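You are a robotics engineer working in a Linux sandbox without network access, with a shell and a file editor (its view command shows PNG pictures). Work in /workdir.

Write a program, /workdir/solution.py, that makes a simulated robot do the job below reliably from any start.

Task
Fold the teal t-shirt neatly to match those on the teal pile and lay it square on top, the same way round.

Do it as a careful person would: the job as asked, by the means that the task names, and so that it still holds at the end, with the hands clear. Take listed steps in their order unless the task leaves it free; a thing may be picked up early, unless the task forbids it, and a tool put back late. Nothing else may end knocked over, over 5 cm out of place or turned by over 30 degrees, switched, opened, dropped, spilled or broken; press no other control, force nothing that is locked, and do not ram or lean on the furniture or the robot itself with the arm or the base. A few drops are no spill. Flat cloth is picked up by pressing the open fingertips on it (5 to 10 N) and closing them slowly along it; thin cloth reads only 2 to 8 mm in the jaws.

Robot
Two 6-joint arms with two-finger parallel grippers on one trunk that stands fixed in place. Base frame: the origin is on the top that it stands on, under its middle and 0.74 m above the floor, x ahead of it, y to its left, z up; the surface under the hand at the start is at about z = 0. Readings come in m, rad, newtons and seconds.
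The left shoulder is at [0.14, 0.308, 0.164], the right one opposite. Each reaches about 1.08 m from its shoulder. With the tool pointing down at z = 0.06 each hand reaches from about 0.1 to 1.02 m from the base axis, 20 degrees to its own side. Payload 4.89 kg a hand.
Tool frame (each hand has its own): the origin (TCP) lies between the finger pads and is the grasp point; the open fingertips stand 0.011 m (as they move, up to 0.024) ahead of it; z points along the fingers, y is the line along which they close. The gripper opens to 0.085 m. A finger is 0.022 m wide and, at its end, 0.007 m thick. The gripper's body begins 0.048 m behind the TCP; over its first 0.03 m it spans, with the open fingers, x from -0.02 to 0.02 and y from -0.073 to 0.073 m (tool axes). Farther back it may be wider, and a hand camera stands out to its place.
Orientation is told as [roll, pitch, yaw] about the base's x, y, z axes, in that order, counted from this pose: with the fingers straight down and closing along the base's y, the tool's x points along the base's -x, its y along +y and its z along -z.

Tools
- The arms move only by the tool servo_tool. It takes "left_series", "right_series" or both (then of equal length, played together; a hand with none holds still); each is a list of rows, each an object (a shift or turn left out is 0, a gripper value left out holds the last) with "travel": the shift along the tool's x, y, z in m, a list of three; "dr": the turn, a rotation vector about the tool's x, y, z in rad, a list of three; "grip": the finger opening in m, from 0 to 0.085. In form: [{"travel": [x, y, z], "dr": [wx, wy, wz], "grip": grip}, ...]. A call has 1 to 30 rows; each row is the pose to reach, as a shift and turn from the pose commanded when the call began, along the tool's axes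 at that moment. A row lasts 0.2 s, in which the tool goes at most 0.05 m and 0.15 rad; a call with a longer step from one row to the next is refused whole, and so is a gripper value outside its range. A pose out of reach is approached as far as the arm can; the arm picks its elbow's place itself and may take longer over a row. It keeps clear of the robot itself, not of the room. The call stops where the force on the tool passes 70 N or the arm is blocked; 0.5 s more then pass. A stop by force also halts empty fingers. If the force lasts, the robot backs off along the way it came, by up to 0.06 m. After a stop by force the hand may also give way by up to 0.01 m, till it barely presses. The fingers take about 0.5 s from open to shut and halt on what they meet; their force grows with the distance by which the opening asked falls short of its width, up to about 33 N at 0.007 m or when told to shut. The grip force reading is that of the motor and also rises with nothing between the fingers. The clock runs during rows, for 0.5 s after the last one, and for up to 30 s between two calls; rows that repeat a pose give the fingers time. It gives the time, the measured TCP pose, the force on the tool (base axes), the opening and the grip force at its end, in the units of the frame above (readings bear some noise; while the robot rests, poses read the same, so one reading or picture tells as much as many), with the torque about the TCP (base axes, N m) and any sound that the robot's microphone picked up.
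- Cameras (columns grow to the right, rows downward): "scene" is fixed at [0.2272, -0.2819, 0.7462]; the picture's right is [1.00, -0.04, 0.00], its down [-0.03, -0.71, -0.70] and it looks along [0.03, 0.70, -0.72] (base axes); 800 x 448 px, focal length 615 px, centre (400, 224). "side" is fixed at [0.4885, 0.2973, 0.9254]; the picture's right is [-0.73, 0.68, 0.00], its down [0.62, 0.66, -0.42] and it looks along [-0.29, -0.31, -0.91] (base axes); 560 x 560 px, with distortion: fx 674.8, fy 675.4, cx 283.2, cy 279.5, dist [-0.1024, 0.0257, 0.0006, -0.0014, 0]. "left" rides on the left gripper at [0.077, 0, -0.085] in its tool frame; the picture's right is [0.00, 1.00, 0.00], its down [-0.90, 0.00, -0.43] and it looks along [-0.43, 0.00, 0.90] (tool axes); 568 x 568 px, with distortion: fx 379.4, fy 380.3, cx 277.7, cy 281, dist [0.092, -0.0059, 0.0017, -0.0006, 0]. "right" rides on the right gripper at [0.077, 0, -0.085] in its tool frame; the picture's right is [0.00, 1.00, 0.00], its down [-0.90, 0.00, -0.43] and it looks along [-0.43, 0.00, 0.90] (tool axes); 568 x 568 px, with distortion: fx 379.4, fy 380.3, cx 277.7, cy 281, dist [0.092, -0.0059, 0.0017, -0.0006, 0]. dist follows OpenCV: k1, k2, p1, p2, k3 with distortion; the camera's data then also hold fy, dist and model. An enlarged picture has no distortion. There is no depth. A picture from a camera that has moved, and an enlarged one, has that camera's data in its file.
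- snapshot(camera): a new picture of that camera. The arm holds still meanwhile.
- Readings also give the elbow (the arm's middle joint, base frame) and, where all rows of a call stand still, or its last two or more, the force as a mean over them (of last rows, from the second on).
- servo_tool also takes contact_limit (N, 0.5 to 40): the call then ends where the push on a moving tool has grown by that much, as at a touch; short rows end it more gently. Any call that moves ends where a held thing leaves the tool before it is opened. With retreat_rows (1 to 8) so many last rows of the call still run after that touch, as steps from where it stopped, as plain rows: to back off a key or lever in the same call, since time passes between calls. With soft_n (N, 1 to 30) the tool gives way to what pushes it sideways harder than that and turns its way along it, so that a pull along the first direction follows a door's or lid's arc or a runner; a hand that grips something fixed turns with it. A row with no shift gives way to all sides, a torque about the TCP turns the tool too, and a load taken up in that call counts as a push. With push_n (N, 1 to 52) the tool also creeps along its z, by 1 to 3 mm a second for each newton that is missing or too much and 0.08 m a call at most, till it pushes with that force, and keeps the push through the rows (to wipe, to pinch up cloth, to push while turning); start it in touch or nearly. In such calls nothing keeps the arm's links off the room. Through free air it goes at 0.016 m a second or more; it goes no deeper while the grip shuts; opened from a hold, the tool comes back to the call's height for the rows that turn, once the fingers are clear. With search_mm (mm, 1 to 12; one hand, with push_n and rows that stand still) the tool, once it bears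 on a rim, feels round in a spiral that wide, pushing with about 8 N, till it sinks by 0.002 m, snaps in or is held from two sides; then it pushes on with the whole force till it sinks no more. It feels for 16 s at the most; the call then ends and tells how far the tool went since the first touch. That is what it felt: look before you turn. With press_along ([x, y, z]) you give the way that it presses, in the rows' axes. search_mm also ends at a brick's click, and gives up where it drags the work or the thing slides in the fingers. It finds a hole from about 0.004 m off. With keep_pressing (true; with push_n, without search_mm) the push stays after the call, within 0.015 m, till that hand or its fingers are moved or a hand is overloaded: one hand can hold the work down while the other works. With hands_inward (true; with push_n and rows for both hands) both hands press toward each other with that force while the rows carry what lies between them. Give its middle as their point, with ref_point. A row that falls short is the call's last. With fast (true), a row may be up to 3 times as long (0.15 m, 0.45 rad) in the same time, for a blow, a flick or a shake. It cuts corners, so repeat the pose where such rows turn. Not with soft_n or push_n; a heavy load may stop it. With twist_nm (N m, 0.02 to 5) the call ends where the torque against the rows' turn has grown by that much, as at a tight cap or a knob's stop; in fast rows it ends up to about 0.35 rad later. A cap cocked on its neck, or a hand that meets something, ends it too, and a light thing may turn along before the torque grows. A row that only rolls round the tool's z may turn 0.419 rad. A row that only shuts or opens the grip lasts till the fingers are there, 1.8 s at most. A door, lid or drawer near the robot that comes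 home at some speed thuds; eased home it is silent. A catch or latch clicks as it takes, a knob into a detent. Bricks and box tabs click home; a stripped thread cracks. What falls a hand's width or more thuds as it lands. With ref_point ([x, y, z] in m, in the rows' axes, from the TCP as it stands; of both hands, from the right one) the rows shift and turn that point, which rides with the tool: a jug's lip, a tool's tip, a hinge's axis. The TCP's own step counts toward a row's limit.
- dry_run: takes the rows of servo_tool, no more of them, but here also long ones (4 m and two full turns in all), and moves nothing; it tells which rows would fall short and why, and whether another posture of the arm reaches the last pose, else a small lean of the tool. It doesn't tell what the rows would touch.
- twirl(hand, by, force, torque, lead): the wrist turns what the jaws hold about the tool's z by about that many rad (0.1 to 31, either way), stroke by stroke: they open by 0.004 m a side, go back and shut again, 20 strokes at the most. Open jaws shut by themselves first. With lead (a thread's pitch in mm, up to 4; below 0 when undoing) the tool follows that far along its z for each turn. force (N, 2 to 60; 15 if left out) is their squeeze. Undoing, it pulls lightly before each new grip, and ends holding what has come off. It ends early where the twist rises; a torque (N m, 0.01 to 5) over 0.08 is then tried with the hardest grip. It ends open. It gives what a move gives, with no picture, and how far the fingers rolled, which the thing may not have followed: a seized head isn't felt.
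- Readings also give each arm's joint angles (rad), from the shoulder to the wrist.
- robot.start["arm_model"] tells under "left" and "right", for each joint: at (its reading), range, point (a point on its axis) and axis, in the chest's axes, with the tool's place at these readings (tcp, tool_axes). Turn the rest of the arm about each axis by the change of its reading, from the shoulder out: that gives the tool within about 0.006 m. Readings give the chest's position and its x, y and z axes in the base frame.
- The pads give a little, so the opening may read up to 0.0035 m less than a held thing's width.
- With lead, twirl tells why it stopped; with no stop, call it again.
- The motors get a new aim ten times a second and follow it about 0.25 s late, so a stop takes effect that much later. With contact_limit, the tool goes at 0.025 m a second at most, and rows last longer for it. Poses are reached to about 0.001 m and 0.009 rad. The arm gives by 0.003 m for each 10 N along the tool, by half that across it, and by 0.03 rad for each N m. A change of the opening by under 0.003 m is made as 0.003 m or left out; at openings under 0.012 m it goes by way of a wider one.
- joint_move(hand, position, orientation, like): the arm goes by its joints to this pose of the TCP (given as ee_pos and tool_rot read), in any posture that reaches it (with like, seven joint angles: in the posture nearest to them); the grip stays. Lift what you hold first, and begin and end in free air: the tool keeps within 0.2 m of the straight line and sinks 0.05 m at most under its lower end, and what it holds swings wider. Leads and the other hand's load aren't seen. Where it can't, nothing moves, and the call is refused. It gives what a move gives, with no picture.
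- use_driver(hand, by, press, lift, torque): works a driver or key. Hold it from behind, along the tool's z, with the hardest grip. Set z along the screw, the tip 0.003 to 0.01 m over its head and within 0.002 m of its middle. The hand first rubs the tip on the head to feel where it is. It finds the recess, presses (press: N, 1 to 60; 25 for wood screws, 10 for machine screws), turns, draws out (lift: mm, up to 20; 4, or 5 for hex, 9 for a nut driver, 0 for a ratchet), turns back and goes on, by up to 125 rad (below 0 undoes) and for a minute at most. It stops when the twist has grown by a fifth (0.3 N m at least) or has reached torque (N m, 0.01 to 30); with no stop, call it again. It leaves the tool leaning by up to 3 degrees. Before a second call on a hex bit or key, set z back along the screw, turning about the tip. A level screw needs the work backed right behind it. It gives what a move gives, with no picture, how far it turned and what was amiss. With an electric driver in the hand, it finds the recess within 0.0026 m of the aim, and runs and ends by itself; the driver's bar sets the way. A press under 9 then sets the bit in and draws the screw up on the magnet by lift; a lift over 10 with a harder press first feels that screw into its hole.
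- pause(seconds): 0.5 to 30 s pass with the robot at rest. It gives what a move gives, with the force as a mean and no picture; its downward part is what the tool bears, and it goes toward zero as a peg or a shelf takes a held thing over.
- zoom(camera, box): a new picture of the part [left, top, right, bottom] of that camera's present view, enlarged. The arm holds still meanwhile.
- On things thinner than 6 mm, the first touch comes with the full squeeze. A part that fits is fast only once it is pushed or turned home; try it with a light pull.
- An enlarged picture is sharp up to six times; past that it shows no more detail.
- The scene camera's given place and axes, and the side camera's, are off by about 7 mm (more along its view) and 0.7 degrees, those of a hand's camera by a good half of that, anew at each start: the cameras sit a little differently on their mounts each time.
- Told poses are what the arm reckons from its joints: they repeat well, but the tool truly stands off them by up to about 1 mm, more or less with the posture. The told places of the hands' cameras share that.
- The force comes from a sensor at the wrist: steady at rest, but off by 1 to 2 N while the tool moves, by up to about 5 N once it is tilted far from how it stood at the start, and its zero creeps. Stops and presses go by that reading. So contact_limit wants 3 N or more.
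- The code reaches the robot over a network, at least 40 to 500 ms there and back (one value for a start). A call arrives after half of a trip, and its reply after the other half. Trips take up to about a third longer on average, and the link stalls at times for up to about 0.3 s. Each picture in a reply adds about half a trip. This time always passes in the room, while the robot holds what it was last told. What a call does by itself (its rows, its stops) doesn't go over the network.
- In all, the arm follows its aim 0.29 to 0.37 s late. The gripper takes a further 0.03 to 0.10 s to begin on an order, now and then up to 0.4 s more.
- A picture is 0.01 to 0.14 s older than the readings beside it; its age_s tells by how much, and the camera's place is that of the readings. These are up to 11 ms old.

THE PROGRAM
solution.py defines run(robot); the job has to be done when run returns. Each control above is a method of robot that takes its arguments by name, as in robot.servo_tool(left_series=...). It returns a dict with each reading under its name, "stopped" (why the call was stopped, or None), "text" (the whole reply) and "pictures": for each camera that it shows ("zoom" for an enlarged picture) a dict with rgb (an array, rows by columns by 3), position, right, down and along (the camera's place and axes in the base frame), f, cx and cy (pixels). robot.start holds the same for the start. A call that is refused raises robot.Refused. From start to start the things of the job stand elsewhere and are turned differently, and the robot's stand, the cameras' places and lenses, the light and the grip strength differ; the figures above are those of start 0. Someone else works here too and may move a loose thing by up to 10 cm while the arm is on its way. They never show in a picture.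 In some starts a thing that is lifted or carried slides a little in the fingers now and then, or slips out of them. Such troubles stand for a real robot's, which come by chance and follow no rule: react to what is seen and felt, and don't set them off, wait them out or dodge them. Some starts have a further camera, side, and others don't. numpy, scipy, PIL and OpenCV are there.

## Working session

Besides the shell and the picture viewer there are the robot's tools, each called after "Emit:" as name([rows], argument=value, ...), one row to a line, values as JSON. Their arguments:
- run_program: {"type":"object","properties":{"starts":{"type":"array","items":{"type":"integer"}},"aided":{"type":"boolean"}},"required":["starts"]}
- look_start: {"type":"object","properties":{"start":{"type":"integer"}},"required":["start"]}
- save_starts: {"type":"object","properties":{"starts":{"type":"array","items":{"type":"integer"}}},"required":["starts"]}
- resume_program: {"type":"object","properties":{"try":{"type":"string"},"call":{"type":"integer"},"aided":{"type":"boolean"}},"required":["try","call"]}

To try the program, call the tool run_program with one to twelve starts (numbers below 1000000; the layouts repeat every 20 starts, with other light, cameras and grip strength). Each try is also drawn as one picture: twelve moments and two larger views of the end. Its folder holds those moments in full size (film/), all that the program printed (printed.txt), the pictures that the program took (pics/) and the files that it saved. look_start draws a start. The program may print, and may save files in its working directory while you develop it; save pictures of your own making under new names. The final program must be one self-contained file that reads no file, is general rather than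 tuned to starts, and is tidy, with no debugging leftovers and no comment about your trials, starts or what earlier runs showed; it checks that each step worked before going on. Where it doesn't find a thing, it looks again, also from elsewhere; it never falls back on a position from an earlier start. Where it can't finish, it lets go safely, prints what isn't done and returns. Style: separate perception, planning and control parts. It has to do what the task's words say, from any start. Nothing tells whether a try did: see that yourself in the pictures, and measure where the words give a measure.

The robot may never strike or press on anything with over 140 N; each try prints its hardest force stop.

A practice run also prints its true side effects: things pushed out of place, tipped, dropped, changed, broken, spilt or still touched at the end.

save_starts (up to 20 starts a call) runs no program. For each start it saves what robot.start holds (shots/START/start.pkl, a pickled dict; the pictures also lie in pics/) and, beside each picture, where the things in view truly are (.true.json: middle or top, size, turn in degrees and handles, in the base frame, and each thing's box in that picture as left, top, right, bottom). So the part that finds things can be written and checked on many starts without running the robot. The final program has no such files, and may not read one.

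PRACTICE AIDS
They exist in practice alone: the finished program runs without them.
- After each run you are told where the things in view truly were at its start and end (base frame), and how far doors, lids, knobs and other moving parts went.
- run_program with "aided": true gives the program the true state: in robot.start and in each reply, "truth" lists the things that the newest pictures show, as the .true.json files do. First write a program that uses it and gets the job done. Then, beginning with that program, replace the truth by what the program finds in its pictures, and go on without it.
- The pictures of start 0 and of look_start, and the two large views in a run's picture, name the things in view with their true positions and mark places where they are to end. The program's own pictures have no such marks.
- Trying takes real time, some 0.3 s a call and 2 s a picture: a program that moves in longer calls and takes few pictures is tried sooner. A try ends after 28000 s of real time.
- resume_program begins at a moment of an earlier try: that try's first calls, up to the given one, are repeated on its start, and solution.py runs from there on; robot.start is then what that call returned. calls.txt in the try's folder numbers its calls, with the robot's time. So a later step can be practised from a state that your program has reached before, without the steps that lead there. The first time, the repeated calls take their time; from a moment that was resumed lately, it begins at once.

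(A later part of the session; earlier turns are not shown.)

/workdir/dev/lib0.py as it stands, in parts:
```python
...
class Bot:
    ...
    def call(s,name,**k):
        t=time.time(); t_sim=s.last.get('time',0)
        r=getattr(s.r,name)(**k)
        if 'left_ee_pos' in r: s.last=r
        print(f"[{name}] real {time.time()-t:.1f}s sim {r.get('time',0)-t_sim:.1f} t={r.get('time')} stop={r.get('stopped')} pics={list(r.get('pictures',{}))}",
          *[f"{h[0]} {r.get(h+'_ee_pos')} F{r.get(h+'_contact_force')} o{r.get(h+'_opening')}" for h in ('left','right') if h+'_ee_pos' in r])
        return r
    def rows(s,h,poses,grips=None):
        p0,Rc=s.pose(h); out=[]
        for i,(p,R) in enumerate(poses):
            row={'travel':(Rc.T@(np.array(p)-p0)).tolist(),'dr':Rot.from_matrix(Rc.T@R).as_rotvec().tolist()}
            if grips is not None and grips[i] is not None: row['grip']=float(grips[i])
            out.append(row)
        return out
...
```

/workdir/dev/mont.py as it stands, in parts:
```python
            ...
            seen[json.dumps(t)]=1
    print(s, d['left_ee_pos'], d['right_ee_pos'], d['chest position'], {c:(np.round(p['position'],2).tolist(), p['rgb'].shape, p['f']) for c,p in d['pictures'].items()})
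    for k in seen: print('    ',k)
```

View /workdir/runs/002_start0/film.png

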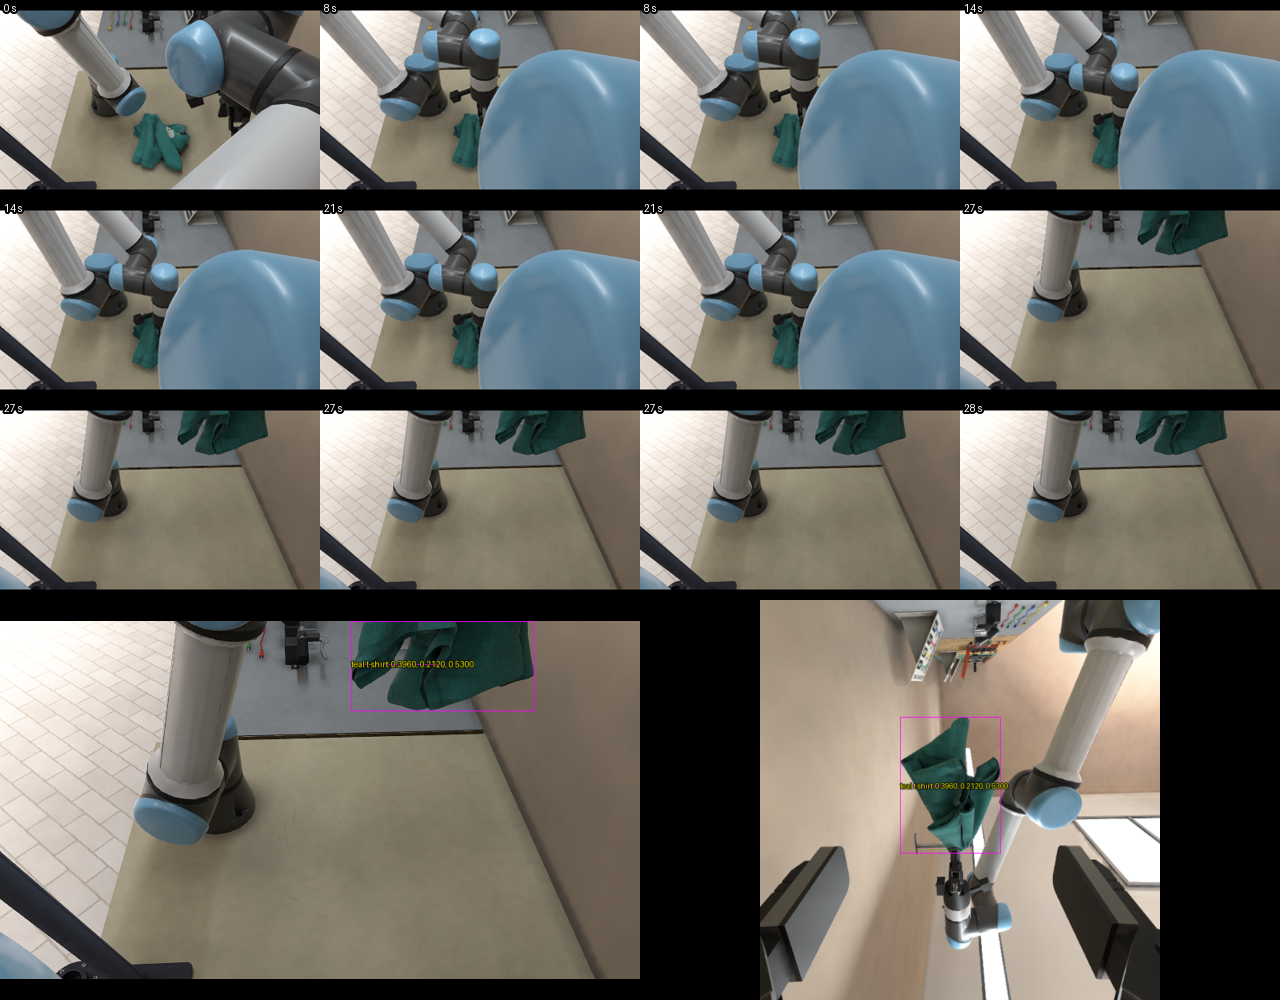

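```bash
cd /workdir; which gcc cc g++ clang tcc rustc go as ld; python3 -m pip list 2>/dev/null; ls $(python3 -c "import numpy,os;print(os.path.dirname(os.path.dirname(numpy.__file__)))"); lscpu | grep -E 'Model name|Flags' | cut -c1-600; python3 -c "
import cv2,numpy as np
p='runs/002_start0/pics/'
a=[cv2.imread(p+n+'.png') for n in ['002_left','003_right','004_zoom','005_zoom']]
cv2.imwrite('dev/v.png',np.vstack([np.hstack(a[:2]),np.hstack(a[2:])]))"
```

```text
OpenGL
PIL
__pycache__
absl
absl_py-2.2.2.dist-info
etils
etils-1.12.0.dist-info
fsspec
fsspec-2024.12.0.dist-info
glfw
glfw-2.10.0.dist-info
importlib_resources
importlib_resources-6.4.4.dist-info
mujoco
mujoco-3.10.0.dist-info
mujoco.libs
numpy
numpy-2.3.5.dist-info
numpy.libs
pillow-12.3.0.dist-info
pillow.libs
pyopengl-3.1.10.dist-info
scipy
scipy-1.16.1.dist-info
scipy.libs
typing_extensions-4.15.0.dist-info
typing_extensions.py
zipp
zipp-3.21.0.dist-infowhich: no gcc in (/usr/local/sbin:/usr/local/bin:/usr/sbin:/usr/bin:/sbin:/bin)
which: no cc in (/usr/local/sbin:/usr/local/bin:/usr/sbin:/usr/bin:/sbin:/bin)
which: no g++ in (/usr/local/sbin:/usr/local/bin:/usr/sbin:/usr/bin:/sbin:/bin)
which: no clang in (/usr/local/sbin:/usr/local/bin:/usr/sbin:/usr/bin:/sbin:/bin)
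which: no tcc in (/usr/local/sbin:/usr/local/bin:/usr/sbin:/usr/bin:/sbin:/bin)
which: no rustc in (/usr/local/sbin:/usr/local/bin:/usr/sbin:/usr/bin:/sbin:/bin)
which: no go in (/usr/local/sbin:/usr/local/bin:/usr/sbin:/usr/bin:/sbin:/bin)
which: no as in (/usr/local/sbin:/usr/local/bin:/usr/sbin:/usr/bin:/sbin:/bin)
which: no ld in (/usr/local/sbin:/usr/local/bin:/usr/sbin:/usr/bin:/sbin:/bin)
bash: lscpu: command not found
```

View /workdir/dev/v.png

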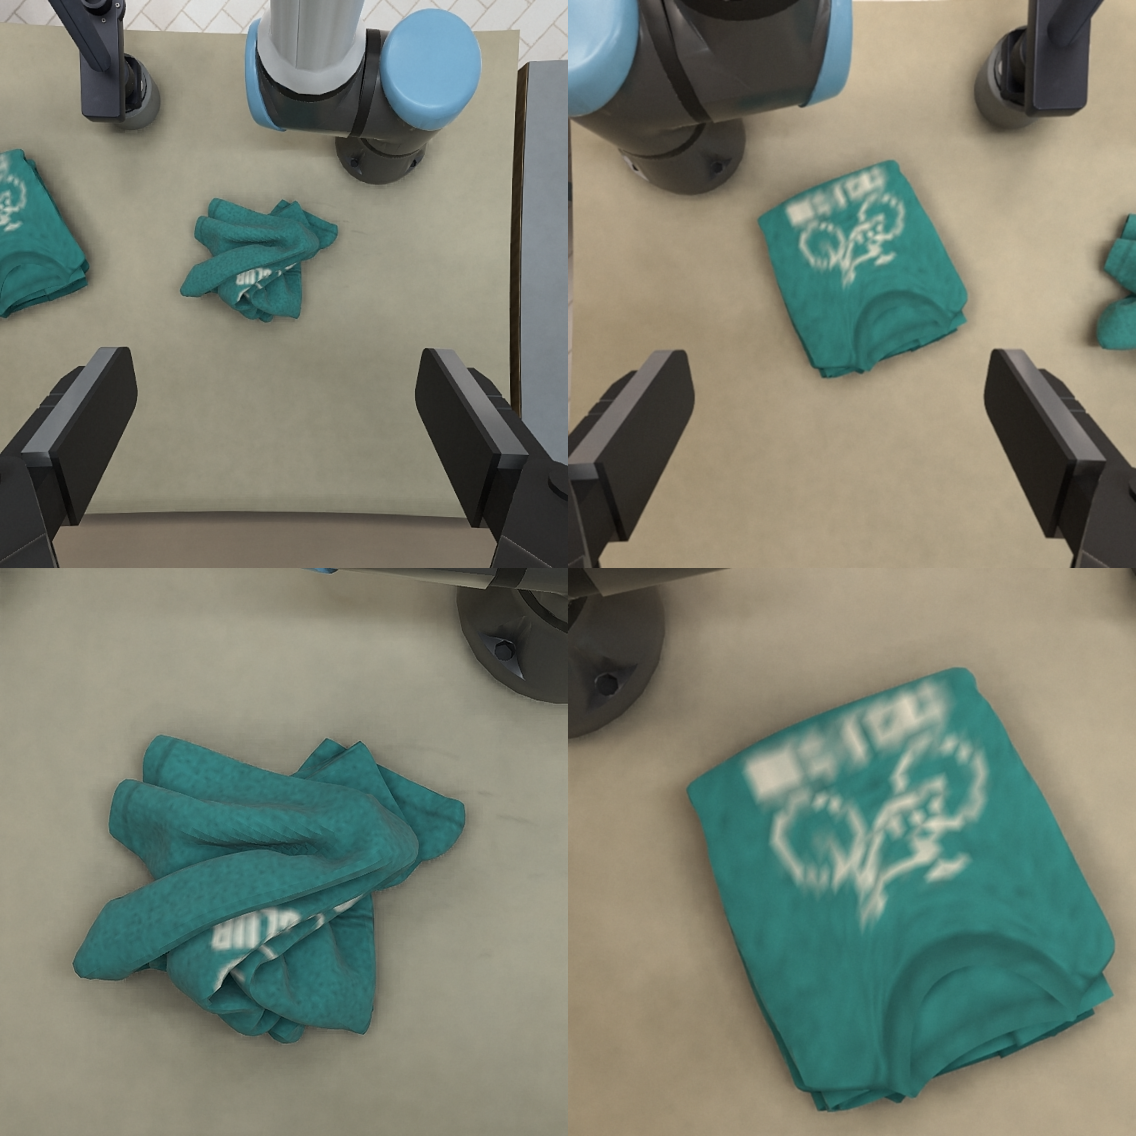

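View /workdir/dev/v.png

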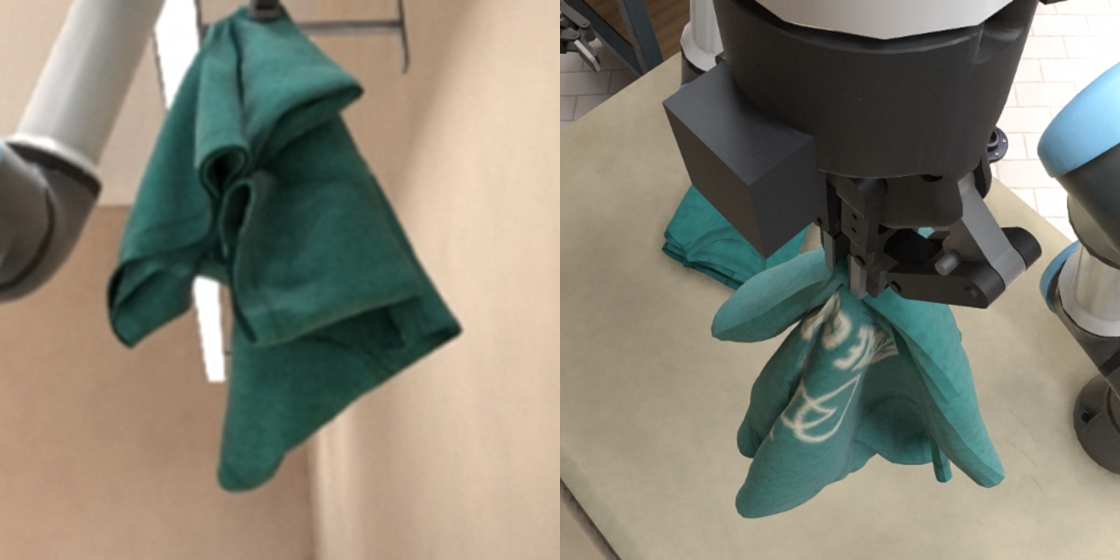

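```bash
cd /workdir
cat > dev/kin.py <<'E'
import numpy as np, pickle
from scipy.spatial.transform import Rotation as Rot
R0=np.diag([-1.,1,-1])
def rpy(r=0,p=0,y=0): return Rot.from_euler('xyz',[r,p,y]).as_matrix()@R0
def rod(a,t):
    K=np.array([[0,-a[2],a[1]],[a[2],0,-a[0]],[-a[1],a[0],0]]); return np.eye(3)+np.sin(t)*K+(1-np.cos(t))*K@K
class Arm:
    def __init__(s,m,chest):
        k=[0,1,3,4,5,6]
        s.at=np.array(m['at'])[k]; s.rng=np.array(m['range'])[k]; s.pt=np.array(m['point'])[k]+chest
        s.ax=np.array(m['axis'])[k]; s.ax/=np.linalg.norm(s.ax,axis=1)[:,None]
        s.tcp=np.array(m['tcp'])+chest; s.R=np.array(m['tool_axes']).T
    def fk(s,q):
        R=np.eye(3); t=np.zeros(3); P=[];A=[]
        for i in range(6):
            P.append(R@s.pt[i]+t); A.append(R@s.ax[i])
            Ri=rod(s.ax[i],q[i]-s.at[i]); t=t+R@(s.pt[i]-Ri@s.pt[i]); R=R@Ri
        return R@s.tcp+t,R@s.R,np.array(P),np.array(A)
    def ik(s,p,R,q):
        q=q.copy()
        for _ in range(30):
            pc,Rc,P,A=s.fk(q); e=np.r_[p-pc,0.3*Rot.from_matrix(R@Rc.T).as_rotvec()]
            if np.linalg.norm(e)<3e-4: break
            J=np.vstack([np.cross(A,pc-P).T,0.3*A.T])
            d=J.T@np.linalg.solve(J@J.T+1e-4*np.eye(6),e); d*=min(1,0.3/np.abs(d).max())
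            q=np.clip(q+d,s.rng[:,0],s.rng[:,1])
        return q,np.linalg.norm(e)
    def go(s,p,R,q,n=15):
        p0,Ra,_,_=s.fk(q); rv=Rot.from_matrix(Ra.T@R).as_rotvec(); w=0
        for t in np.arange(1,n+1)/n:
            q,e=s.ik(p0+(np.array(p)-p0)*t,Ra@Rot.from_rotvec(rv*t).as_matrix(),q); w=max(w,e)
        return q,e,w
def arms(k=0):
    d=pickle.load(open(f'/workdir/shots/{k}/start.pkl','rb'))
    return {h:Arm(d['arm_model'][h],np.array(d['chest position'])) for h in('left','right')}
def aim(heading,dip,roll=0):
    """tool z towards heading (rad about z), dip below horizontal; roll 0: jaws close horizontally, camera on top"""
    z=np.array([np.cos(heading)*np.cos(dip),np.sin(heading)*np.cos(dip),-np.sin(dip)])
    y=np.array([np.sin(heading),-np.cos(heading),0]); x=np.cross(y,z)
    return np.c_[x,y,z]@rod([0,0,1],roll)
E
cat > dev/t1.py <<'E'
from kin import *
np.set_printoptions(precision=2,suppress=True,linewidth=200)
A=arms(0)
print(aim(np.pi,np.pi/2).round(2)); print(aim(0,0).round(2))
for h,a in A.items():
    print(h,a.rng.tolist())
    print('reach map down z=0.01')
    for x in np.arange(0.05,0.71,0.05):
        s=''
        for y in np.arange(-0.6,0.71,0.05):
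            q,e,w=a.go((0.45,y*0.5,0.2),R0,a.at,5); q,e,w=a.go((x,y,0.01),R0,q,6)
            s+='#' if e<0.002 else '.'
        print('%.2f'%x,s)
E
cd dev; python3 t1.py
cat > t2.py <<'E'
import pickle,numpy as np,cv2
# top-down rectification of the side camera for every start
tiles=[]
for s in range(20):
    d=pickle.load(open(f'../shots/{s}/start.pkl','rb'))
    xs=np.arange(0.85,-0.2,-0.005); ys=np.arange(0.85,-0.75,-0.005)
    X,Y=np.meshgrid(xs,ys,indexing='ij'); P=np.stack([X,Y,0*X],-1)
    out=np.zeros(X.shape+(3,),np.uint8)
    for c in ['scene','side','left','right']:
        p=d['pictures'][c]; Q=(P-p['position'])@np.array([p['right'],p['down'],p['along']]).T
        u=Q[...,0]/Q[...,2]; v=Q[...,1]/Q[...,2]; r2=u*u+v*v; k=p.get('dist',[0,0]); g=1+k[0]*r2+k[1]*r2*r2
        mx=(p['cx']+p['f']*u*g).astype('f4'); my=(p['cy']+p['f']*v*g).astype('f4')
        H,W=p['rgb'].shape[:2]; ok=(Q[...,2]>0)&(mx>0)&(mx<W-1)&(my>0)&(my<H-1)&(r2<1.5)
        if c in('left','right'): ok&=(my<345)|((mx>140)&(mx<415))
        out[ok]=cv2.remap(p['rgb'],mx,my,1)[ok]
    for x in (0,0.7): out[int((0.85-x)/0.005)]=(255,0,0)
    for y in (0,0.6): out[:,int((0.85-y)/0.005)]=(255,0,0)
    cv2.putText(out,str(s),(5,20),0,0.7,(255,255,0),2); tiles.append(out)
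cv2.imwrite('v.png',np.vstack([np.hstack(tiles[i:i+4]) for i in range(0,20,4)])[...,::-1])
E
python3 t2.py
```

```text
[[-1.  0. -0.]
 [ 0.  1.  0.]
 [ 0.  0. -1.]]
[[ 0.  0.  1.]
 [ 0. -1.  0.]
 [ 1.  0.  0.]]
left [[-2.96706, 2.96706], [-1.65806, 1.95477], [0.03491, 2.86234], [-1.15192, 4.76475], [-2.96706, 2.96706], [-3.05433, 3.05433]]
reach map down z=0.01
0.05 ..##############.........##
0.10 ..###############........##
0.15 ...##############........##
0.20 ...##############.......###
0.25 ...################....####
0.30 ...########################
0.35 ...########################
0.40 ....#######################
0.45 ....#######################
0.50 .....######################
0.55 .....######################
0.60 ......#####################
0.65 .......####################
0.70 ........###################
right [[-2.96706, 2.96706], [-1.65806, 1.95477], [0.03491, 2.86234], [-1.15192, 4.76475], [-2.96706, 2.96706], [-3.05433, 3.05433]]
reach map down z=0.01
0.05 .........##############....
0.10 ........###############....
0.15 ........##############.....
0.20 #.......##############.....
0.25 ##....################.....
0.30 ######################.....
0.35 ######################.....
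0.40 #####################......
0.45 #####################......
0.50 ####################.......
0.55 ####################.......
0.60 ###################........
0.65 ##################.........
0.70 #################..........
```

View /workdir/dev/v.png

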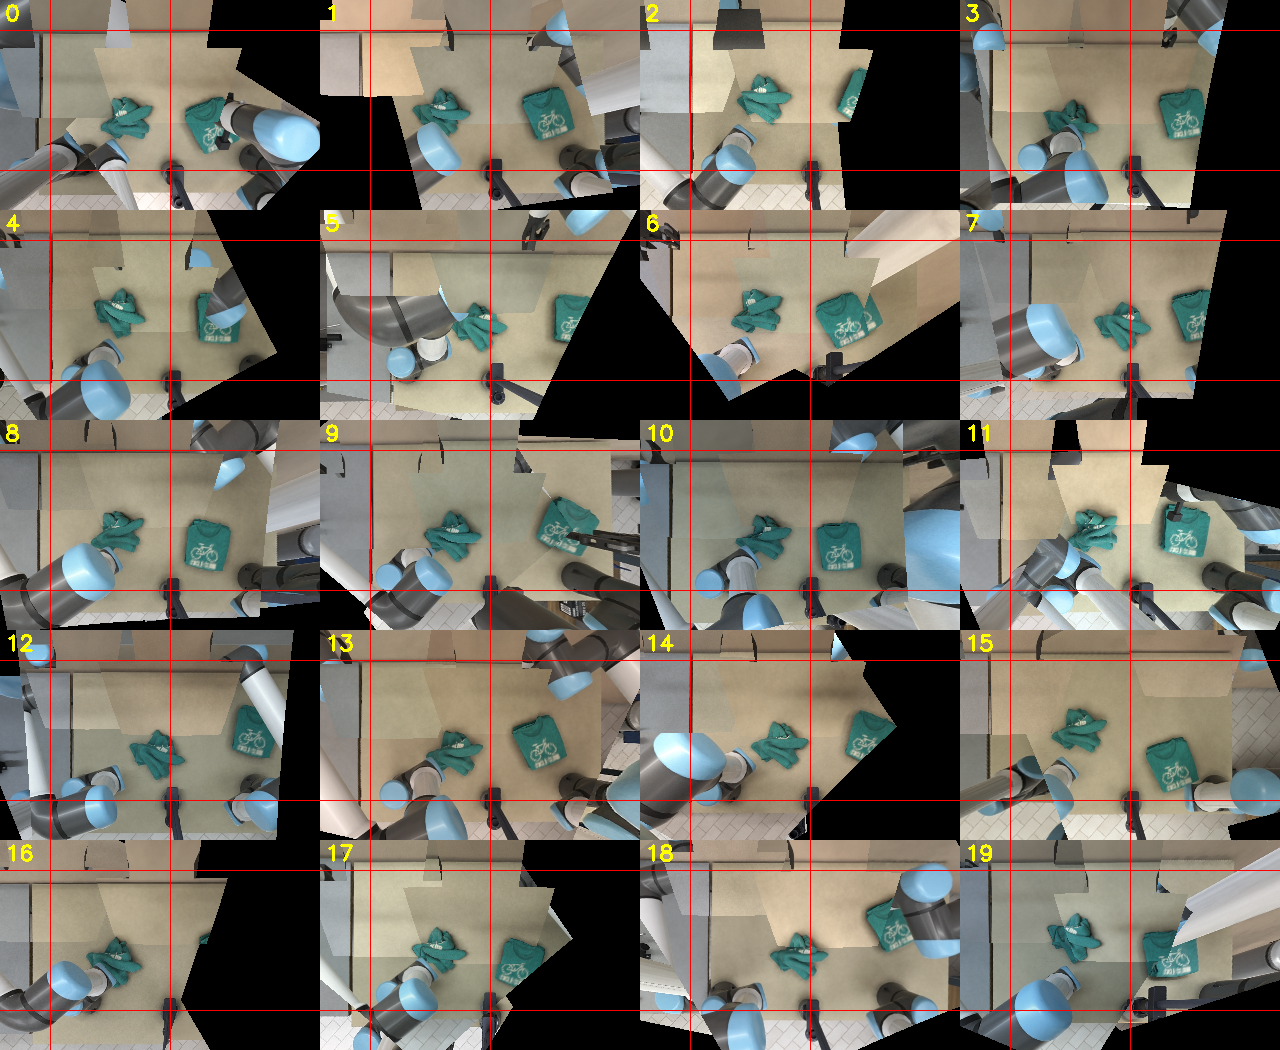

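```bash
cd /workdir
cat > dev/lib1.py <<'E'
import numpy as np, time, os, pickle, json
from scipy.spatial.transform import Rotation as Rot
from kin import Arm, rpy, rod, aim, R0
H=('left','right')
def tip(o): return 0.024-(0.057-np.sqrt(0.057**2-max(o/2-0.006,0)**2))
def unit(v): v=np.array(v,float); return v/np.linalg.norm(v)
def Rz(a): return rod([0,0,1],a)
def tilted(heading,dip): return aim(heading,dip,np.pi)
class Bot:
    def __init__(s,robot):
        s.r=robot; s.last=robot.start; s.t0=time.time(); s.cmd={}; s.g={}
        for h in H: s.sync(h); s.g[h]=min(0.085,s.last[h+'_opening'])
        s.n=0; s.truth=robot.start.get('truth')
        s.k=int(os.getcwd().split('start')[-1].split('_')[0])
        d=pickle.load(open(f'/workdir/shots/{s.k%20}/start.pkl','rb'))
        s.arm={h:Arm(d['arm_model'][h],np.array(d['chest position'])) for h in H}
    def q(s,h): return np.array(s.last[h+'_joint angles'])[[0,1,3,4,5,6]]
    def sync(s,h): s.cmd[h]=(np.array(s.last[h+'_ee_pos'],float), rpy(*s.last[h+'_tool_rot']))
    def call(s,name,**k):
        t=time.time(); t_sim=s.last.get('time',0); s.n+=1
        r=getattr(s.r,name)(**k)
        if r.get('truth'): s.truth=r['truth']
        msg=f"[{s.n} {name}] {time.strftime('%H:%M:%S')} real {time.time()-t:.0f}s"
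        if 'left_ee_pos' in r:
            s.last=r
            msg+=f" sim {r['time']-t_sim:.1f} t={r['time']} "+' '.join(f"{h[0]} {np.round(r[h+'_ee_pos'],3).tolist()} F{r[h+'_contact_force']} o{r[h+'_opening']}" for h in H)
            if r['stopped']: msg+=' STOP '+r['stopped'][:90]
            for l in r['text'].split('\n'):
                if 'out of reach' in l or 'sound' in l or 'heard' in l: msg+='\n     !! '+l[:220]
        print(msg,flush=True)
        return r
    def shirt(s,show=True):
        for t in s.truth or []:
            if t['name']=='teal t-shirt':
                if show: print('   truth',{k:t[k] for k in('own_corners','neck','lies_open','top_z') if k in t})
                return t
    def play(s,*segs,fast=False,**kw):
        """seg: dict(left=(p,R), right=(p,R), gl=,gr=, n=min rows, v=max step)"""
        cur=dict(s.cmd); g=dict(s.g); seq=[]
        for sg in segs:
            step=sg.get('v',0.12 if fast else 0.048); turn=0.36 if fast else 0.145
            n=sg.get('n',1); d={}
            for h in H:
                p,R=sg.get(h) or (None,None)
                p=cur[h][0] if p is None else np.array(p,float); R=cur[h][1] if R is None else R
                rv=Rot.from_matrix(cur[h][1].T@R).as_rotvec(); d[h]=(p-cur[h][0],rv,sg.get('g'+h[0],g[h])-g[h])
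                n=max(n,int(np.ceil(np.linalg.norm(d[h][0])/step)),int(np.ceil(np.linalg.norm(rv)/turn)))
            for t in np.arange(1,n+1)/n:
                seq.append({h:(cur[h][0]+d[h][0]*t,cur[h][1]@Rot.from_rotvec(d[h][1]*t).as_matrix(),g[h]+d[h][2]*t) for h in H})
            cur={h:seq[-1][h][:2] for h in H}; g={h:seq[-1][h][2] for h in H}
        for i in range(0,len(seq),30):
            a={}; part=seq[i:i+30]
            for h in H:
                p0,Rc=s.cmd[h]; rows=[]; gl=s.g[h]; used=False
                for st in part:
                    p,R,gg=st[h]
                    row={'travel':(Rc.T@(p-p0)).tolist(),'dr':Rot.from_matrix(Rc.T@R).as_rotvec().tolist()}
                    if abs(gg-gl)>1e-6: row['grip']=float(np.clip(gg,0,0.085)); gl=gg; used=True
                    used|=np.abs(row['travel']+row['dr']).max()>1e-7
                    rows.append(row)
                if used or (h=='right' and not a): a[h+'_series']=rows
            if fast: a['fast']=True
            r=s.call('servo_tool',**a,**kw)
            for h in H:
                s.cmd[h]=part[-1][h][:2]; s.g[h]=part[-1][h][2]
                if r['stopped'] or f'{h} hand out of reach' in r['text'] and np.linalg.norm(s.cmd[h][0]-r[h+'_ee_pos'])>0.004: s.sync(h)
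            if r['stopped']: break
        return r
    def snap(s,c,name=None,box=None):
        r=s.call('zoom',camera=c,box=[int(x) for x in box]) if box is not None else s.call('snapshot',camera=c)
        p=r['pictures']['zoom' if box is not None else c]
        if name: pickle.dump({'pic':p,'truth':r.get('truth'),'cmd':s.cmd},open(f'{s.n:03d}_{name}.pkl','wb'))
        return p
def pinch_segs(spec,o=0.05,n=5,press=0.0015,z0=0.0):
    """spec {hand:(xy,R)}: come down and close along the table"""
    out=[dict({h:((*xy,z0+tip(o)+0.02),R) for h,(xy,R) in spec.items()}),
         dict({h:((*xy,z0+tip(o)-press),R) for h,(xy,R) in spec.items()},n=2)]
    for i in range(1,n+1):
        oo=o*(1-i/n)
        out.append(dict({h:((*xy,z0+tip(min(o,oo+0.005))-press+1e-4*i),R) for h,(xy,R) in spec.items()},**{'g'+h[0]:oo for h in spec}))
    return out
E
cat > dev/t1.py <<'E'
from lib1 import *
from kin import arms
np.set_printoptions(precision=2,suppress=True,linewidth=200)
A=arms(15)
for h,sg in(('left',-1),('right',1)):
    a=A[h]
    for name,p,R in [('hang',(0.42,0.1,0.80),tilted(sg*0.8,0.7)),('hang2',(0.42,0.1,0.85),tilted(sg*0.8,0.5)),('hang3',(0.42,0.1,0.76),tilted(sg*0.8,1.0)),
       ('low',(0.42,0.1,0.15),tilted(sg*1.2,0.3)),('low',(0.42,0.1,0.15),tilted(sg*1.0,0.6)),('mid',(0.42,0.1,0.4),tilted(sg*1.2,0.3)),
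       ('view',(0.42,0.1-sg*0.35,0.35),tilted(sg*1.57,0.4)),('view',(0.5,0.1-sg*0.3,0.35),tilted(sg*1.57,0.4)),('view',(0.35,0.1-sg*0.3,0.40),tilted(sg*1.3,0.4))]:
        q,e,w=a.go(p,R,a.at); P=a.fk(q)[2]
        print(h,name,p,'err %.3f %.3f'%(e,w),q,P[2],P[3],P[5])
E
cd dev; python3 t1.py
python3 - <<'E'
import cv2,numpy as np
a=cv2.imread('../shots/2/pics/000_side.png'); b=cv2.imread('../shots/12/pics/000_side.png')
import json
for s,px in((2,[(395,100),(395,450)]),(12,[(100,116),(450,114)])):
    c=json.load(open(f'../shots/{s}/pics/000_side.json'))
    for u,v in px:
        d=np.array(c['along'])+np.array(c['right'])*(u-c['cx'])/c['f']+np.array(c['down'])*(v-c['cy'])/c['f']
        print(s,c['position'],[(np.array(c['position'])+d*(z-c['position'][2])/d[2]).round(2).tolist() for z in(0.8,0.9,1.0,1.1)])
E
```

```text
left hang (0.42, 0.1, 0.8) err 0.000 0.000 [ 0.21 -0.14  0.83  1.48  1.13 -0.4 ] [0.   0.43 0.59] [0.25 0.37 0.89] [0.34 0.18 0.89]
left hang2 (0.42, 0.1, 0.85) err 0.000 0.000 [ 0.15 -0.17  0.87  1.66  1.01 -0.35] [-0.01  0.42  0.58] [0.23 0.39 0.88] [0.33 0.19 0.92]
left hang3 (0.42, 0.1, 0.76) err 0.000 0.000 [ 0.31  0.05  0.54  1.1   1.31 -0.42] [0.08 0.41 0.59] [0.28 0.34 0.91] [0.37 0.16 0.88]
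left low (0.42, 0.1, 0.15) err 0.000 0.000 [-0.11  0.44  2.69  3.82  0.39 -0.84] [0.24 0.43 0.55] [0.25 0.43 0.16] [0.37 0.23 0.19]
left low (0.42, 0.1, 0.15) err 0.000 0.000 [ 0.07  0.11  2.67  3.49  0.85 -0.65] [0.1  0.41 0.59] [0.25 0.4  0.22] [0.36 0.2  0.23]
left mid (0.42, 0.1, 0.4) err 0.000 0.000 [-0.11 -0.44  2.38  2.64  0.39 -0.84] [-0.12  0.39  0.55] [0.25 0.43 0.41] [0.37 0.23 0.44]
left view (0.42, 0.44999999999999996, 0.35) err 0.000 0.000 [-0.92 -0.04  1.75  0.63  0.98 -2.85] [0.06 0.4  0.59] [0.29 0.71 0.53] [0.42 0.58 0.41]
left view (0.5, 0.4, 0.35) err 0.000 0.000 [-0.71  0.06  1.67  0.73  0.8  -2.72] [0.08 0.43 0.59] [0.38 0.68 0.53] [0.5  0.53 0.41]
left view (0.35, 0.4, 0.4) err 0.000 0.000 [-1.16 -0.41  1.91  0.43  0.95 -2.84] [-0.    0.26  0.55] [0.15 0.62 0.58] [0.32 0.53 0.46]
right hang (0.42, 0.1, 0.8) err 0.000 0.000 [ 0.73  0.3   0.36  1.53  1.52 -0.04] [ 0.15 -0.33  0.57] [ 0.33 -0.17  0.88] [0.34 0.02 0.89]
right hang2 (0.42, 0.1, 0.85) err 0.000 0.000 [ 0.73  0.25  0.44  1.76  1.51 -0.04] [ 0.13 -0.35  0.58] [ 0.32 -0.18  0.88] [0.33 0.01 0.92]
right hang3 (0.42, 0.1, 0.76) err 0.309 0.309 [ 0.73  0.72  0.03  0.69  1.53 -0.05] [ 0.26 -0.23  0.48] [ 0.46 -0.05  0.77] [0.45 0.11 0.66]
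right low (0.42, 0.1, 0.15) err 0.000 0.000 [ 0.5   0.63  2.25  4.07  0.91 -0.24] [ 0.28 -0.29  0.51] [ 0.36 -0.24  0.13] [ 0.37 -0.03  0.19]
right low (0.42, 0.1, 0.15) err 0.000 0.000 [ 0.63  0.41  2.25  3.6   1.27 -0.21] [ 0.19 -0.31  0.55] [ 0.34 -0.21  0.21] [0.36 0.   0.23]
right mid (0.42, 0.1, 0.4) err 0.000 0.000 [ 0.5   0.05  2.09  3.32  0.91 -0.24] [ 0.07 -0.4   0.59] [ 0.36 -0.24  0.38] [ 0.37 -0.03  0.44]
right view (0.42, -0.24999999999999997, 0.35) err 0.000 0.000 [-0.52 -0.27  1.98  0.84  0.65 -2.55] [-0.04 -0.36  0.57] [ 0.3  -0.55  0.52] [ 0.42 -0.38  0.41]
right view (0.5, -0.19999999999999998, 0.35) err 0.000 0.000 [-0.32 -0.11  1.89  1.15  0.5  -2.27] [ 0.02 -0.4   0.59] [ 0.38 -0.52  0.5 ] [ 0.5  -0.33  0.41]
right view (0.35, -0.19999999999999998, 0.4) err 0.000 0.000 [-0.6  -0.71  2.11  0.74  0.51 -2.29] [-0.17 -0.26  0.49] [ 0.15 -0.48  0.55] [ 0.31 -0.33  0.46]
2 [0.2717, 0.0771, 1.3151] [[0.34, 0.37, 0.8], [0.33, 0.31, 0.9], [0.32, 0.25, 1.0], [0.3, 0.2, 1.1]]
2 [0.2717, 0.0771, 1.3151] [[0.35, 0.08, 0.8], [0.34, 0.08, 0.9], [0.32, 0.08, 1.0], [0.31, 0.08, 1.1]]
12 [0.1323, 0.072, 1.3298] [[0.39, 0.25, 0.8], [0.34, 0.21, 0.9], [0.29, 0.18, 1.0], [0.24, 0.15, 1.1]]
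12 [0.1323, 0.072, 1.3298] [[0.39, -0.09, 0.8], [0.34, -0.06, 0.9], [0.29, -0.03, 1.0], [0.24, 0.0, 1.1]]
```

View /workdir/runs/002_start0/pics/013_right.png

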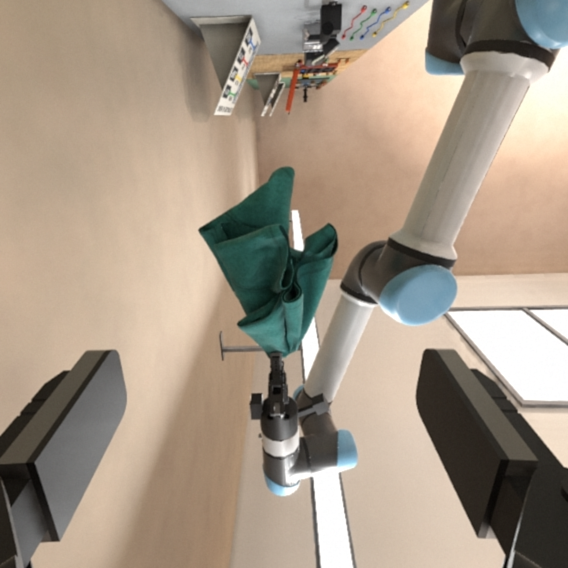

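```bash
cd /workdir
cat > solution.py <<'E'
import sys, os
sys.path.insert(0,'/workdir/dev')
from lib1 import *
def heading_near(a,ref,period=np.pi): return ref+(a-ref+period/2)%period-period/2
def run(robot):
    b=Bot(robot); t=b.shirt()
    S=np.array(t['own_corners'][3])[:2]; c=np.array(t['centre'])[:2]; d=unit(S-c)
    g=S-0.028*d; hd=heading_near(np.arctan2(d[1],d[0]),-0.8)
    R=tilted(hd,np.pi/2)
    HP=np.array([0.42,0.12,0.82])
    b.play(dict(left=((*g,0.16),R),gl=0.05,right=((0.42,-0.25,0.35),tilted(1.4,0.4))),fast=True)
    b.play(*pinch_segs({'left':(g,R)}),dict(n=2))
    b.play(dict(left=((*g,0.2),R)),dict(left=(HP,tilted(-0.8,0.6))),dict(n=2),v=0) if False else None
    b.play(dict(left=((*g,0.2),R),n=3),dict(left=(HP,tilted(-0.8,0.6)),n=9),dict(n=3),fast=True)
    b.snap('right','hang'); t=b.shirt()
    C=np.array(t['own_corners'])
    if b.k==4:
        b.play(dict(left=((0.42,-0.02,0.70),tilted(-0.8,0.7)),n=4),dict(left=((0.42,0.02,0.55),tilted(-0.8,0.9)),n=3),
               dict(left=((0.45,0.6,0.06),tilted(-0.4,1.4)),right=((0.42,0.15,0.5),rpy(0,0.445,0)),n=12),fast=True)
        b.snap('right','drag'); b.shirt(); return
    i=2 if b.k==15 else int(np.argmin(C[:2,2]))
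    P=C[i]+unit(np.array(t['centre'])-C[i])*0.025
    Rg=tilted(1.1,0.35); z=Rg[:,2]
    b.play(dict(right=(P-0.12*z,Rg),gr=0.085),fast=True)
    b.snap('right','near'); t=b.shirt(); C=np.array(t['own_corners']); P=C[i]+unit(np.array(t['centre'])-C[i])*0.025
    b.play(dict(right=(P+0.005*z,Rg)),dict(right=(P+0.006*z,Rg),gr=0,n=1),dict(right=(P+0.005*z,Rg),n=4))
    if b.k==15:
        b.play(dict(left=((0.45,0.40,0.65),tilted(-0.9,0.9)),right=((0.45,-0.15,0.65),tilted(0.9,0.9)),n=10),dict(n=3),fast=True)
        b.snap('side','both');b.snap('scene','both2'); b.shirt()
        b.play(dict(left=((0.15,0.40,0.55),tilted(-0.9,0.9)),right=((0.15,-0.15,0.55),tilted(0.9,0.9)),n=1),fast=True) if False else None
        b.play(dict(left=((0.62,0.40,0.47),tilted(-0.6,1.0)),right=((0.62,-0.15,0.47),tilted(0.6,1.0)),n=6),
               dict(left=((0.25,0.40,0.1),tilted(-1.0,1.57)),right=((0.25,-0.15,0.1),tilted(1.0,1.57)),n=12),fast=True) if False else None
        b.play(dict(left=((0.30,0.40,0.5),tilted(-0.9,1.2)),right=((0.30,-0.15,0.5),tilted(0.9,1.2)),n=5),
               dict(left=((0.30,0.40,0.40),tilted(-0.9,1.2)),right=((0.30,-0.15,0.40),tilted(0.9,1.2)),n=2),
               dict(left=((0.66,0.40,0.04),tilted(-0.5,1.2)),right=((0.66,-0.15,0.04),tilted(0.5,1.2)),n=10),
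               dict(gl=0.04,gr=0.04,left=((0.66,0.40,0.041),None),n=1),dict(left=((0.66,0.40,0.04),None),n=2),
               dict(left=((0.42,0.15,0.55),rpy(0,0.445,0)),right=((0.5,-0.3,0.3),None),gl=0.085),fast=True)
        b.snap('left','flat'); b.shirt()
        b.play(dict(n=5))
    else:
        b.play(dict(left=((0.45,0.35,0.45),tilted(-0.9,0.6)),right=((0.42,0.05,0.6),tilted(0.9,0.7)),n=7),
               dict(gl=0.085,left=((0.45,0.351,0.45),None)),dict(left=((0.45,0.35,0.45),None),n=2),
               dict(left=((0.42,0.5,0.35),tilted(-1.4,0.4)),right=((0.42,0.08,0.8),tilted(0.8,0.6)),n=5),dict(n=4),fast=True)
        b.snap('left','hang2'); b.shirt()
E
sed -i '/if False else None/d' solution.py; python3 - <<'E'
s=open('/workdir/solution.py').read()
s=s.replace("""        b.play(dict(left=((0.62,0.40,0.47),tilted(-0.6,1.0)),right=((0.62,-0.15,0.47),tilted(0.6,1.0)),n=6),\n""","")
open('/workdir/solution.py','w').write(s)
compile(s,'s','exec')
E
cat > dev/fake.py <<'E'
"""kinematic stand-in for the robot: checks rows, reach and wall clearance, no cloth"""
import sys,os,pickle,json,glob,numpy as np,importlib.util
sys.path.insert(0,'/workdir/dev')
from kin import *
class Refused(Exception): pass
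class Fake:
    Refused=Refused
    def __init__(s,k,truths=None):
        s.start=pickle.load(open(f'/workdir/shots/{k}/start.pkl','rb')); s.arm=arms(k); s.q={h:a.at.copy() for h,a in s.arm.items()}
        s.start['truth']=json.load(open(f'/workdir/shots/{k}/pics/000_side.true.json'))['things']; s.t=0; s.o={'left':.085,'right':.085}; s.truths=truths or []
        s.cmd={h:s.arm[h].fk(s.q[h])[:2] for h in s.q}
    def reply(s,text=''):
        r={'stopped':None,'text':text,'time':round(s.t,1)}
        for h,a in s.arm.items():
            p,R,_,_=a.fk(s.q[h]); r[h+'_ee_pos']=p.tolist(); r[h+'_tool_rot']=Rot.from_matrix(R@R0).as_euler('xyz').tolist()
            r[h+'_opening']=max(0.004,round(s.o[h],3)); r[h+'_contact_force']=[0,0,0]; r[h+'_joint angles']=np.insert(s.q[h],2,0).tolist()
        return r
    def servo_tool(s,left_series=None,right_series=None,fast=False,**k):
        txt=''
        for h,rows in(('left',left_series),('right',right_series)):
            if rows is None: continue
            assert len(rows)<=30; n=len(rows); p0,Ra=s.cmd[h]; pl,Rl=p0,Ra; bad=None; xmax=0; dq=0
            for i,r in enumerate(rows):
                p=p0+Ra@r.get('travel',[0,0,0]); R=Ra@Rot.from_rotvec(r.get('dr',[0,0,0])).as_matrix(); m=3 if fast else 1
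                assert np.linalg.norm(p-pl)<=0.05*m and Rot.from_matrix(Rl.T@R).magnitude()<=0.15*m; pl,Rl=p,R
                q,e=s.arm[h].ik(p,R,s.q[h]); dq=max(dq,np.abs(q-s.q[h]).max()); s.q[h]=q; s.o[h]=r.get('grip',s.o[h])
                if e>0.002 and (bad is None or e>bad[1]): bad=(i,round(e,3),p.round(2),q.round(2))
            s.cmd[h]=(p,R)
            if bad: txt+=f'{h} hand out of reach {bad}\n'
            if dq>0.6: txt+=f'{h} sound: joint step {dq:.2f}\n'
        s.t+=0.2*n+0.8
        return s.reply(txt)
    def snapshot(s,camera):
        s.t+=0.4; r={'pictures':{camera:s.start['pictures'][camera]}}
        if s.truths: r['truth']=s.truths.pop(0)
        return r
    def zoom(s,camera,box): r=s.snapshot(camera); r['pictures']['zoom']=r['pictures'][camera]; return r
def go(k,truths=None):
    os.makedirs(f'/tmp/f_start{k}',exist_ok=True); os.chdir(f'/tmp/f_start{k}')
    sp=importlib.util.spec_from_file_location('sol','/workdir/solution.py'); m=importlib.util.module_from_spec(sp); sp.loader.exec_module(m); m.run(Fake(k,truths))
E
cd dev; python3 - <<'E' | cut -c1-200
import fake
T=[{'name':'teal t-shirt','centre':[.42,.12,.45],'own_corners':[[.42,.12,.14],[.45,.2,.35],[.38,.1,.2],[.42,.12,.82]],'neck':[0,0,0],'lies_open':0,'top_z':0}]
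for k in(15,2,4): print(k); fake.go(k,[T]*5)
E
```

```text
15
   truth {'own_corners': [[0.312, 0.211, 0.006], [0.328, 0.263, 0.002], [0.378, 0.214, 0.001], [0.33, 0.388, 0.007]], 'neck': [0.393, 0.291, 0.002], 'lies_open': 0.2, 'top_z': 0.08}
[1 servo_tool] 19:18:03 real 0s sim 1.8 t=1.8 l [0.336, 0.36, 0.16] F[0, 0, 0] o0.05 r [0.42, -0.25, 0.35] F[0, 0, 0] o0.085
     !! right sound: joint step 0.76
[2 servo_tool] 19:18:03 real 0s sim 3.2 t=5.0 l [0.336, 0.36, 0.023] F[0, 0, 0] o0.004 r [0.42, -0.25, 0.35] F[0, 0, 0] o0.085
[3 servo_tool] 19:18:03 real 0s sim 3.8 t=8.8 l [0.42, 0.12, 0.82] F[0, 0, 0] o0.004 r [0.42, -0.25, 0.35] F[0, 0, 0] o0.085
[4 snapshot] 19:18:03 real 0s
   truth {'own_corners': [[0.42, 0.12, 0.14], [0.45, 0.2, 0.35], [0.38, 0.1, 0.2], [0.42, 0.12, 0.82]], 'neck': [0, 0, 0], 'lies_open': 0, 'top_z': 0}
[5 servo_tool] 19:18:03 real 0s sim 1.8 t=10.6 l [0.42, 0.12, 0.82] F[0, 0, 0] o0.004 r [0.333, 0.001, 0.266] F[0, 0, 0] o0.085
     !! right sound: joint step 1.42
[6 snapshot] 19:18:03 real 0s
   truth {'own_corners': [[0.42, 0.12, 0.14], [0.45, 0.2, 0.35], [0.38, 0.1, 0.2], [0.42, 0.12, 0.82]], 'neck': [0, 0, 0], 'lies_open': 0, 'top_z': 0}
[7 servo_tool] 19:18:03 real 0s sim 2.8 t=13.4 l [0.42, 0.12, 0.82] F[0, 0, 0] o0.004 r [0.386, 0.106, 0.223] F[0, 0, 0] o0.004
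[8 servo_tool] 19:18:03 real 0s sim 3.4 t=16.8 l [0.45, 0.4, 0.65] F[0, 0, 0] o0.004 r [0.45, -0.15, 0.65] F[0, 0, 0] o0.004
[9 snapshot] 19:18:03 real 0s
[10 snapshot] 19:18:03 real 0s
   truth {'own_corners': [[0.42, 0.12, 0.14], [0.45, 0.2, 0.35], [0.38, 0.1, 0.2], [0.42, 0.12, 0.82]], 'neck': [0, 0, 0], 'lies_open': 0, 'top_z': 0}
[11 servo_tool] 19:18:03 real 0s sim 6.8 t=23.6 l [0.42, 0.15, 0.55] F[0, 0, 0] o0.085 r [0.5, -0.3, 0.3] F[0, 0, 0] o0.04
[12 snapshot] 19:18:03 real 0s
   truth {'own_corners': [[0.42, 0.12, 0.14], [0.45, 0.2, 0.35], [0.38, 0.1, 0.2], [0.42, 0.12, 0.82]], 'neck': [0, 0, 0], 'lies_open': 0, 'top_z': 0}
[13 servo_tool] 19:18:03 real 0s sim 2.2 t=25.8 l [0.42, 0.15, 0.55] F[0, 0, 0] o0.085 r [0.5, -0.3, 0.3] F[0, 0, 0] o0.04
2
   truth {'own_corners': [[0.306, 0.203, 0.006], [0.334, 0.249, 0.002], [0.37, 0.19, 0.001], [0.365, 0.37, 0.007]], 'neck': [0.403, 0.261, 0.002], 'lies_open': 0.2, 'top_z': 0.08}
[1 servo_tool] 19:18:03 real 0s sim 1.8 t=1.8 l [0.365, 0.342, 0.16] F[0, 0, 0] o0.05 r [0.42, -0.25, 0.35] F[0, 0, 0] o0.085
     !! right sound: joint step 1.00
[2 servo_tool] 19:18:03 real 0s sim 3.2 t=5.0 l [0.365, 0.342, 0.023] F[0, 0, 0] o0.004 r [0.42, -0.25, 0.35] F[0, 0, 0] o0.085
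[3 servo_tool] 19:18:03 real 0s sim 3.8 t=8.8 l [0.42, 0.12, 0.82] F[0, 0, 0] o0.004 r [0.42, -0.25, 0.35] F[0, 0, 0] o0.085
[4 snapshot] 19:18:03 real 0s
   truth {'own_corners': [[0.42, 0.12, 0.14], [0.45, 0.2, 0.35], [0.38, 0.1, 0.2], [0.42, 0.12, 0.82]], 'neck': [0, 0, 0], 'lies_open': 0, 'top_z': 0}
[5 servo_tool] 19:18:03 real 0s sim 1.8 t=10.6 l [0.42, 0.12, 0.82] F[0, 0, 0] o0.004 r [0.369, 0.019, 0.206] F[0, 0, 0] o0.085
     !! right sound: joint step 1.56
[6 snapshot] 19:18:03 real 0s
   truth {'own_corners': [[0.42, 0.12, 0.14], [0.45, 0.2, 0.35], [0.38, 0.1, 0.2], [0.42, 0.12, 0.82]], 'neck': [0, 0, 0], 'lies_open': 0, 'top_z': 0}
[7 servo_tool] 19:18:03 real 0s sim 2.8 t=13.4 l [0.42, 0.12, 0.82] F[0, 0, 0] o0.004 r [0.422, 0.124, 0.163] F[0, 0, 0] o0.004
[8 servo_tool] 19:18:03 real 0s sim 4.6 t=18.0 l [0.42, 0.5, 0.35] F[0, 0, 0] o0.085 r [0.42, 0.08, 0.8] F[0, 0, 0] o0.004
[9 snapshot] 19:18:03 real 0s
   truth {'own_corners': [[0.42, 0.12, 0.14], [0.45, 0.2, 0.35], [0.38, 0.1, 0.2], [0.42, 0.12, 0.82]], 'neck': [0, 0, 0], 'lies_open': 0, 'top_z': 0}
4
   truth {'own_corners': [[0.284, 0.247, 0.006], [0.328, 0.279, 0.002], [0.34, 0.211, 0.001], [0.402, 0.38, 0.007]], 'neck': [0.396, 0.265, 0.002], 'lies_open': 0.2, 'top_z': 0.08}
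[1 servo_tool] 19:18:03 real 0s sim 2.0 t=2.0 l [0.391, 0.354, 0.16] F[0, 0, 0] o0.05 r [0.42, -0.25, 0.35] F[0, 0, 0] o0.085
     !! right sound: joint step 0.85
[2 servo_tool] 19:18:03 real 0s sim 3.2 t=5.2 l [0.391, 0.354, 0.023] F[0, 0, 0] o0.004 r [0.42, -0.25, 0.35] F[0, 0, 0] o0.085
[3 servo_tool] 19:18:03 real 0s sim 3.8 t=9.0 l [0.421, 0.12, 0.82] F[0, 0, 0] o0.004 r [0.42, -0.25, 0.35] F[0, 0, 0] o0.085
[4 snapshot] 19:18:03 real 0s
   truth {'own_corners': [[0.42, 0.12, 0.14], [0.45, 0.2, 0.35], [0.38, 0.1, 0.2], [0.42, 0.12, 0.82]], 'neck': [0, 0, 0], 'lies_open': 0, 'top_z': 0}
[5 servo_tool] 19:18:03 real 0s sim 5.0 t=14.0 l [0.45, 0.6, 0.06] F[0, 0, 0] o0.004 r [0.449, 0.146, 0.073] F[0, 0, 0] o0.085
     !! right hand out of reach (18, np.float64(0.943), array([0.42, 0.15, 0.5 ]), array([ 0.65,  1.95,  0.03, -1.15,  1.22,  0.67]))
     !! right sound: joint step 1.81
[6 snapshot] 19:18:03 real 0s
   truth {'own_corners': [[0.42, 0.12, 0.14], [0.45, 0.2, 0.35], [0.38, 0.1, 0.2], [0.42, 0.12, 0.82]], 'neck': [0, 0, 0], 'lies_open': 0, 'top_z': 0}
```

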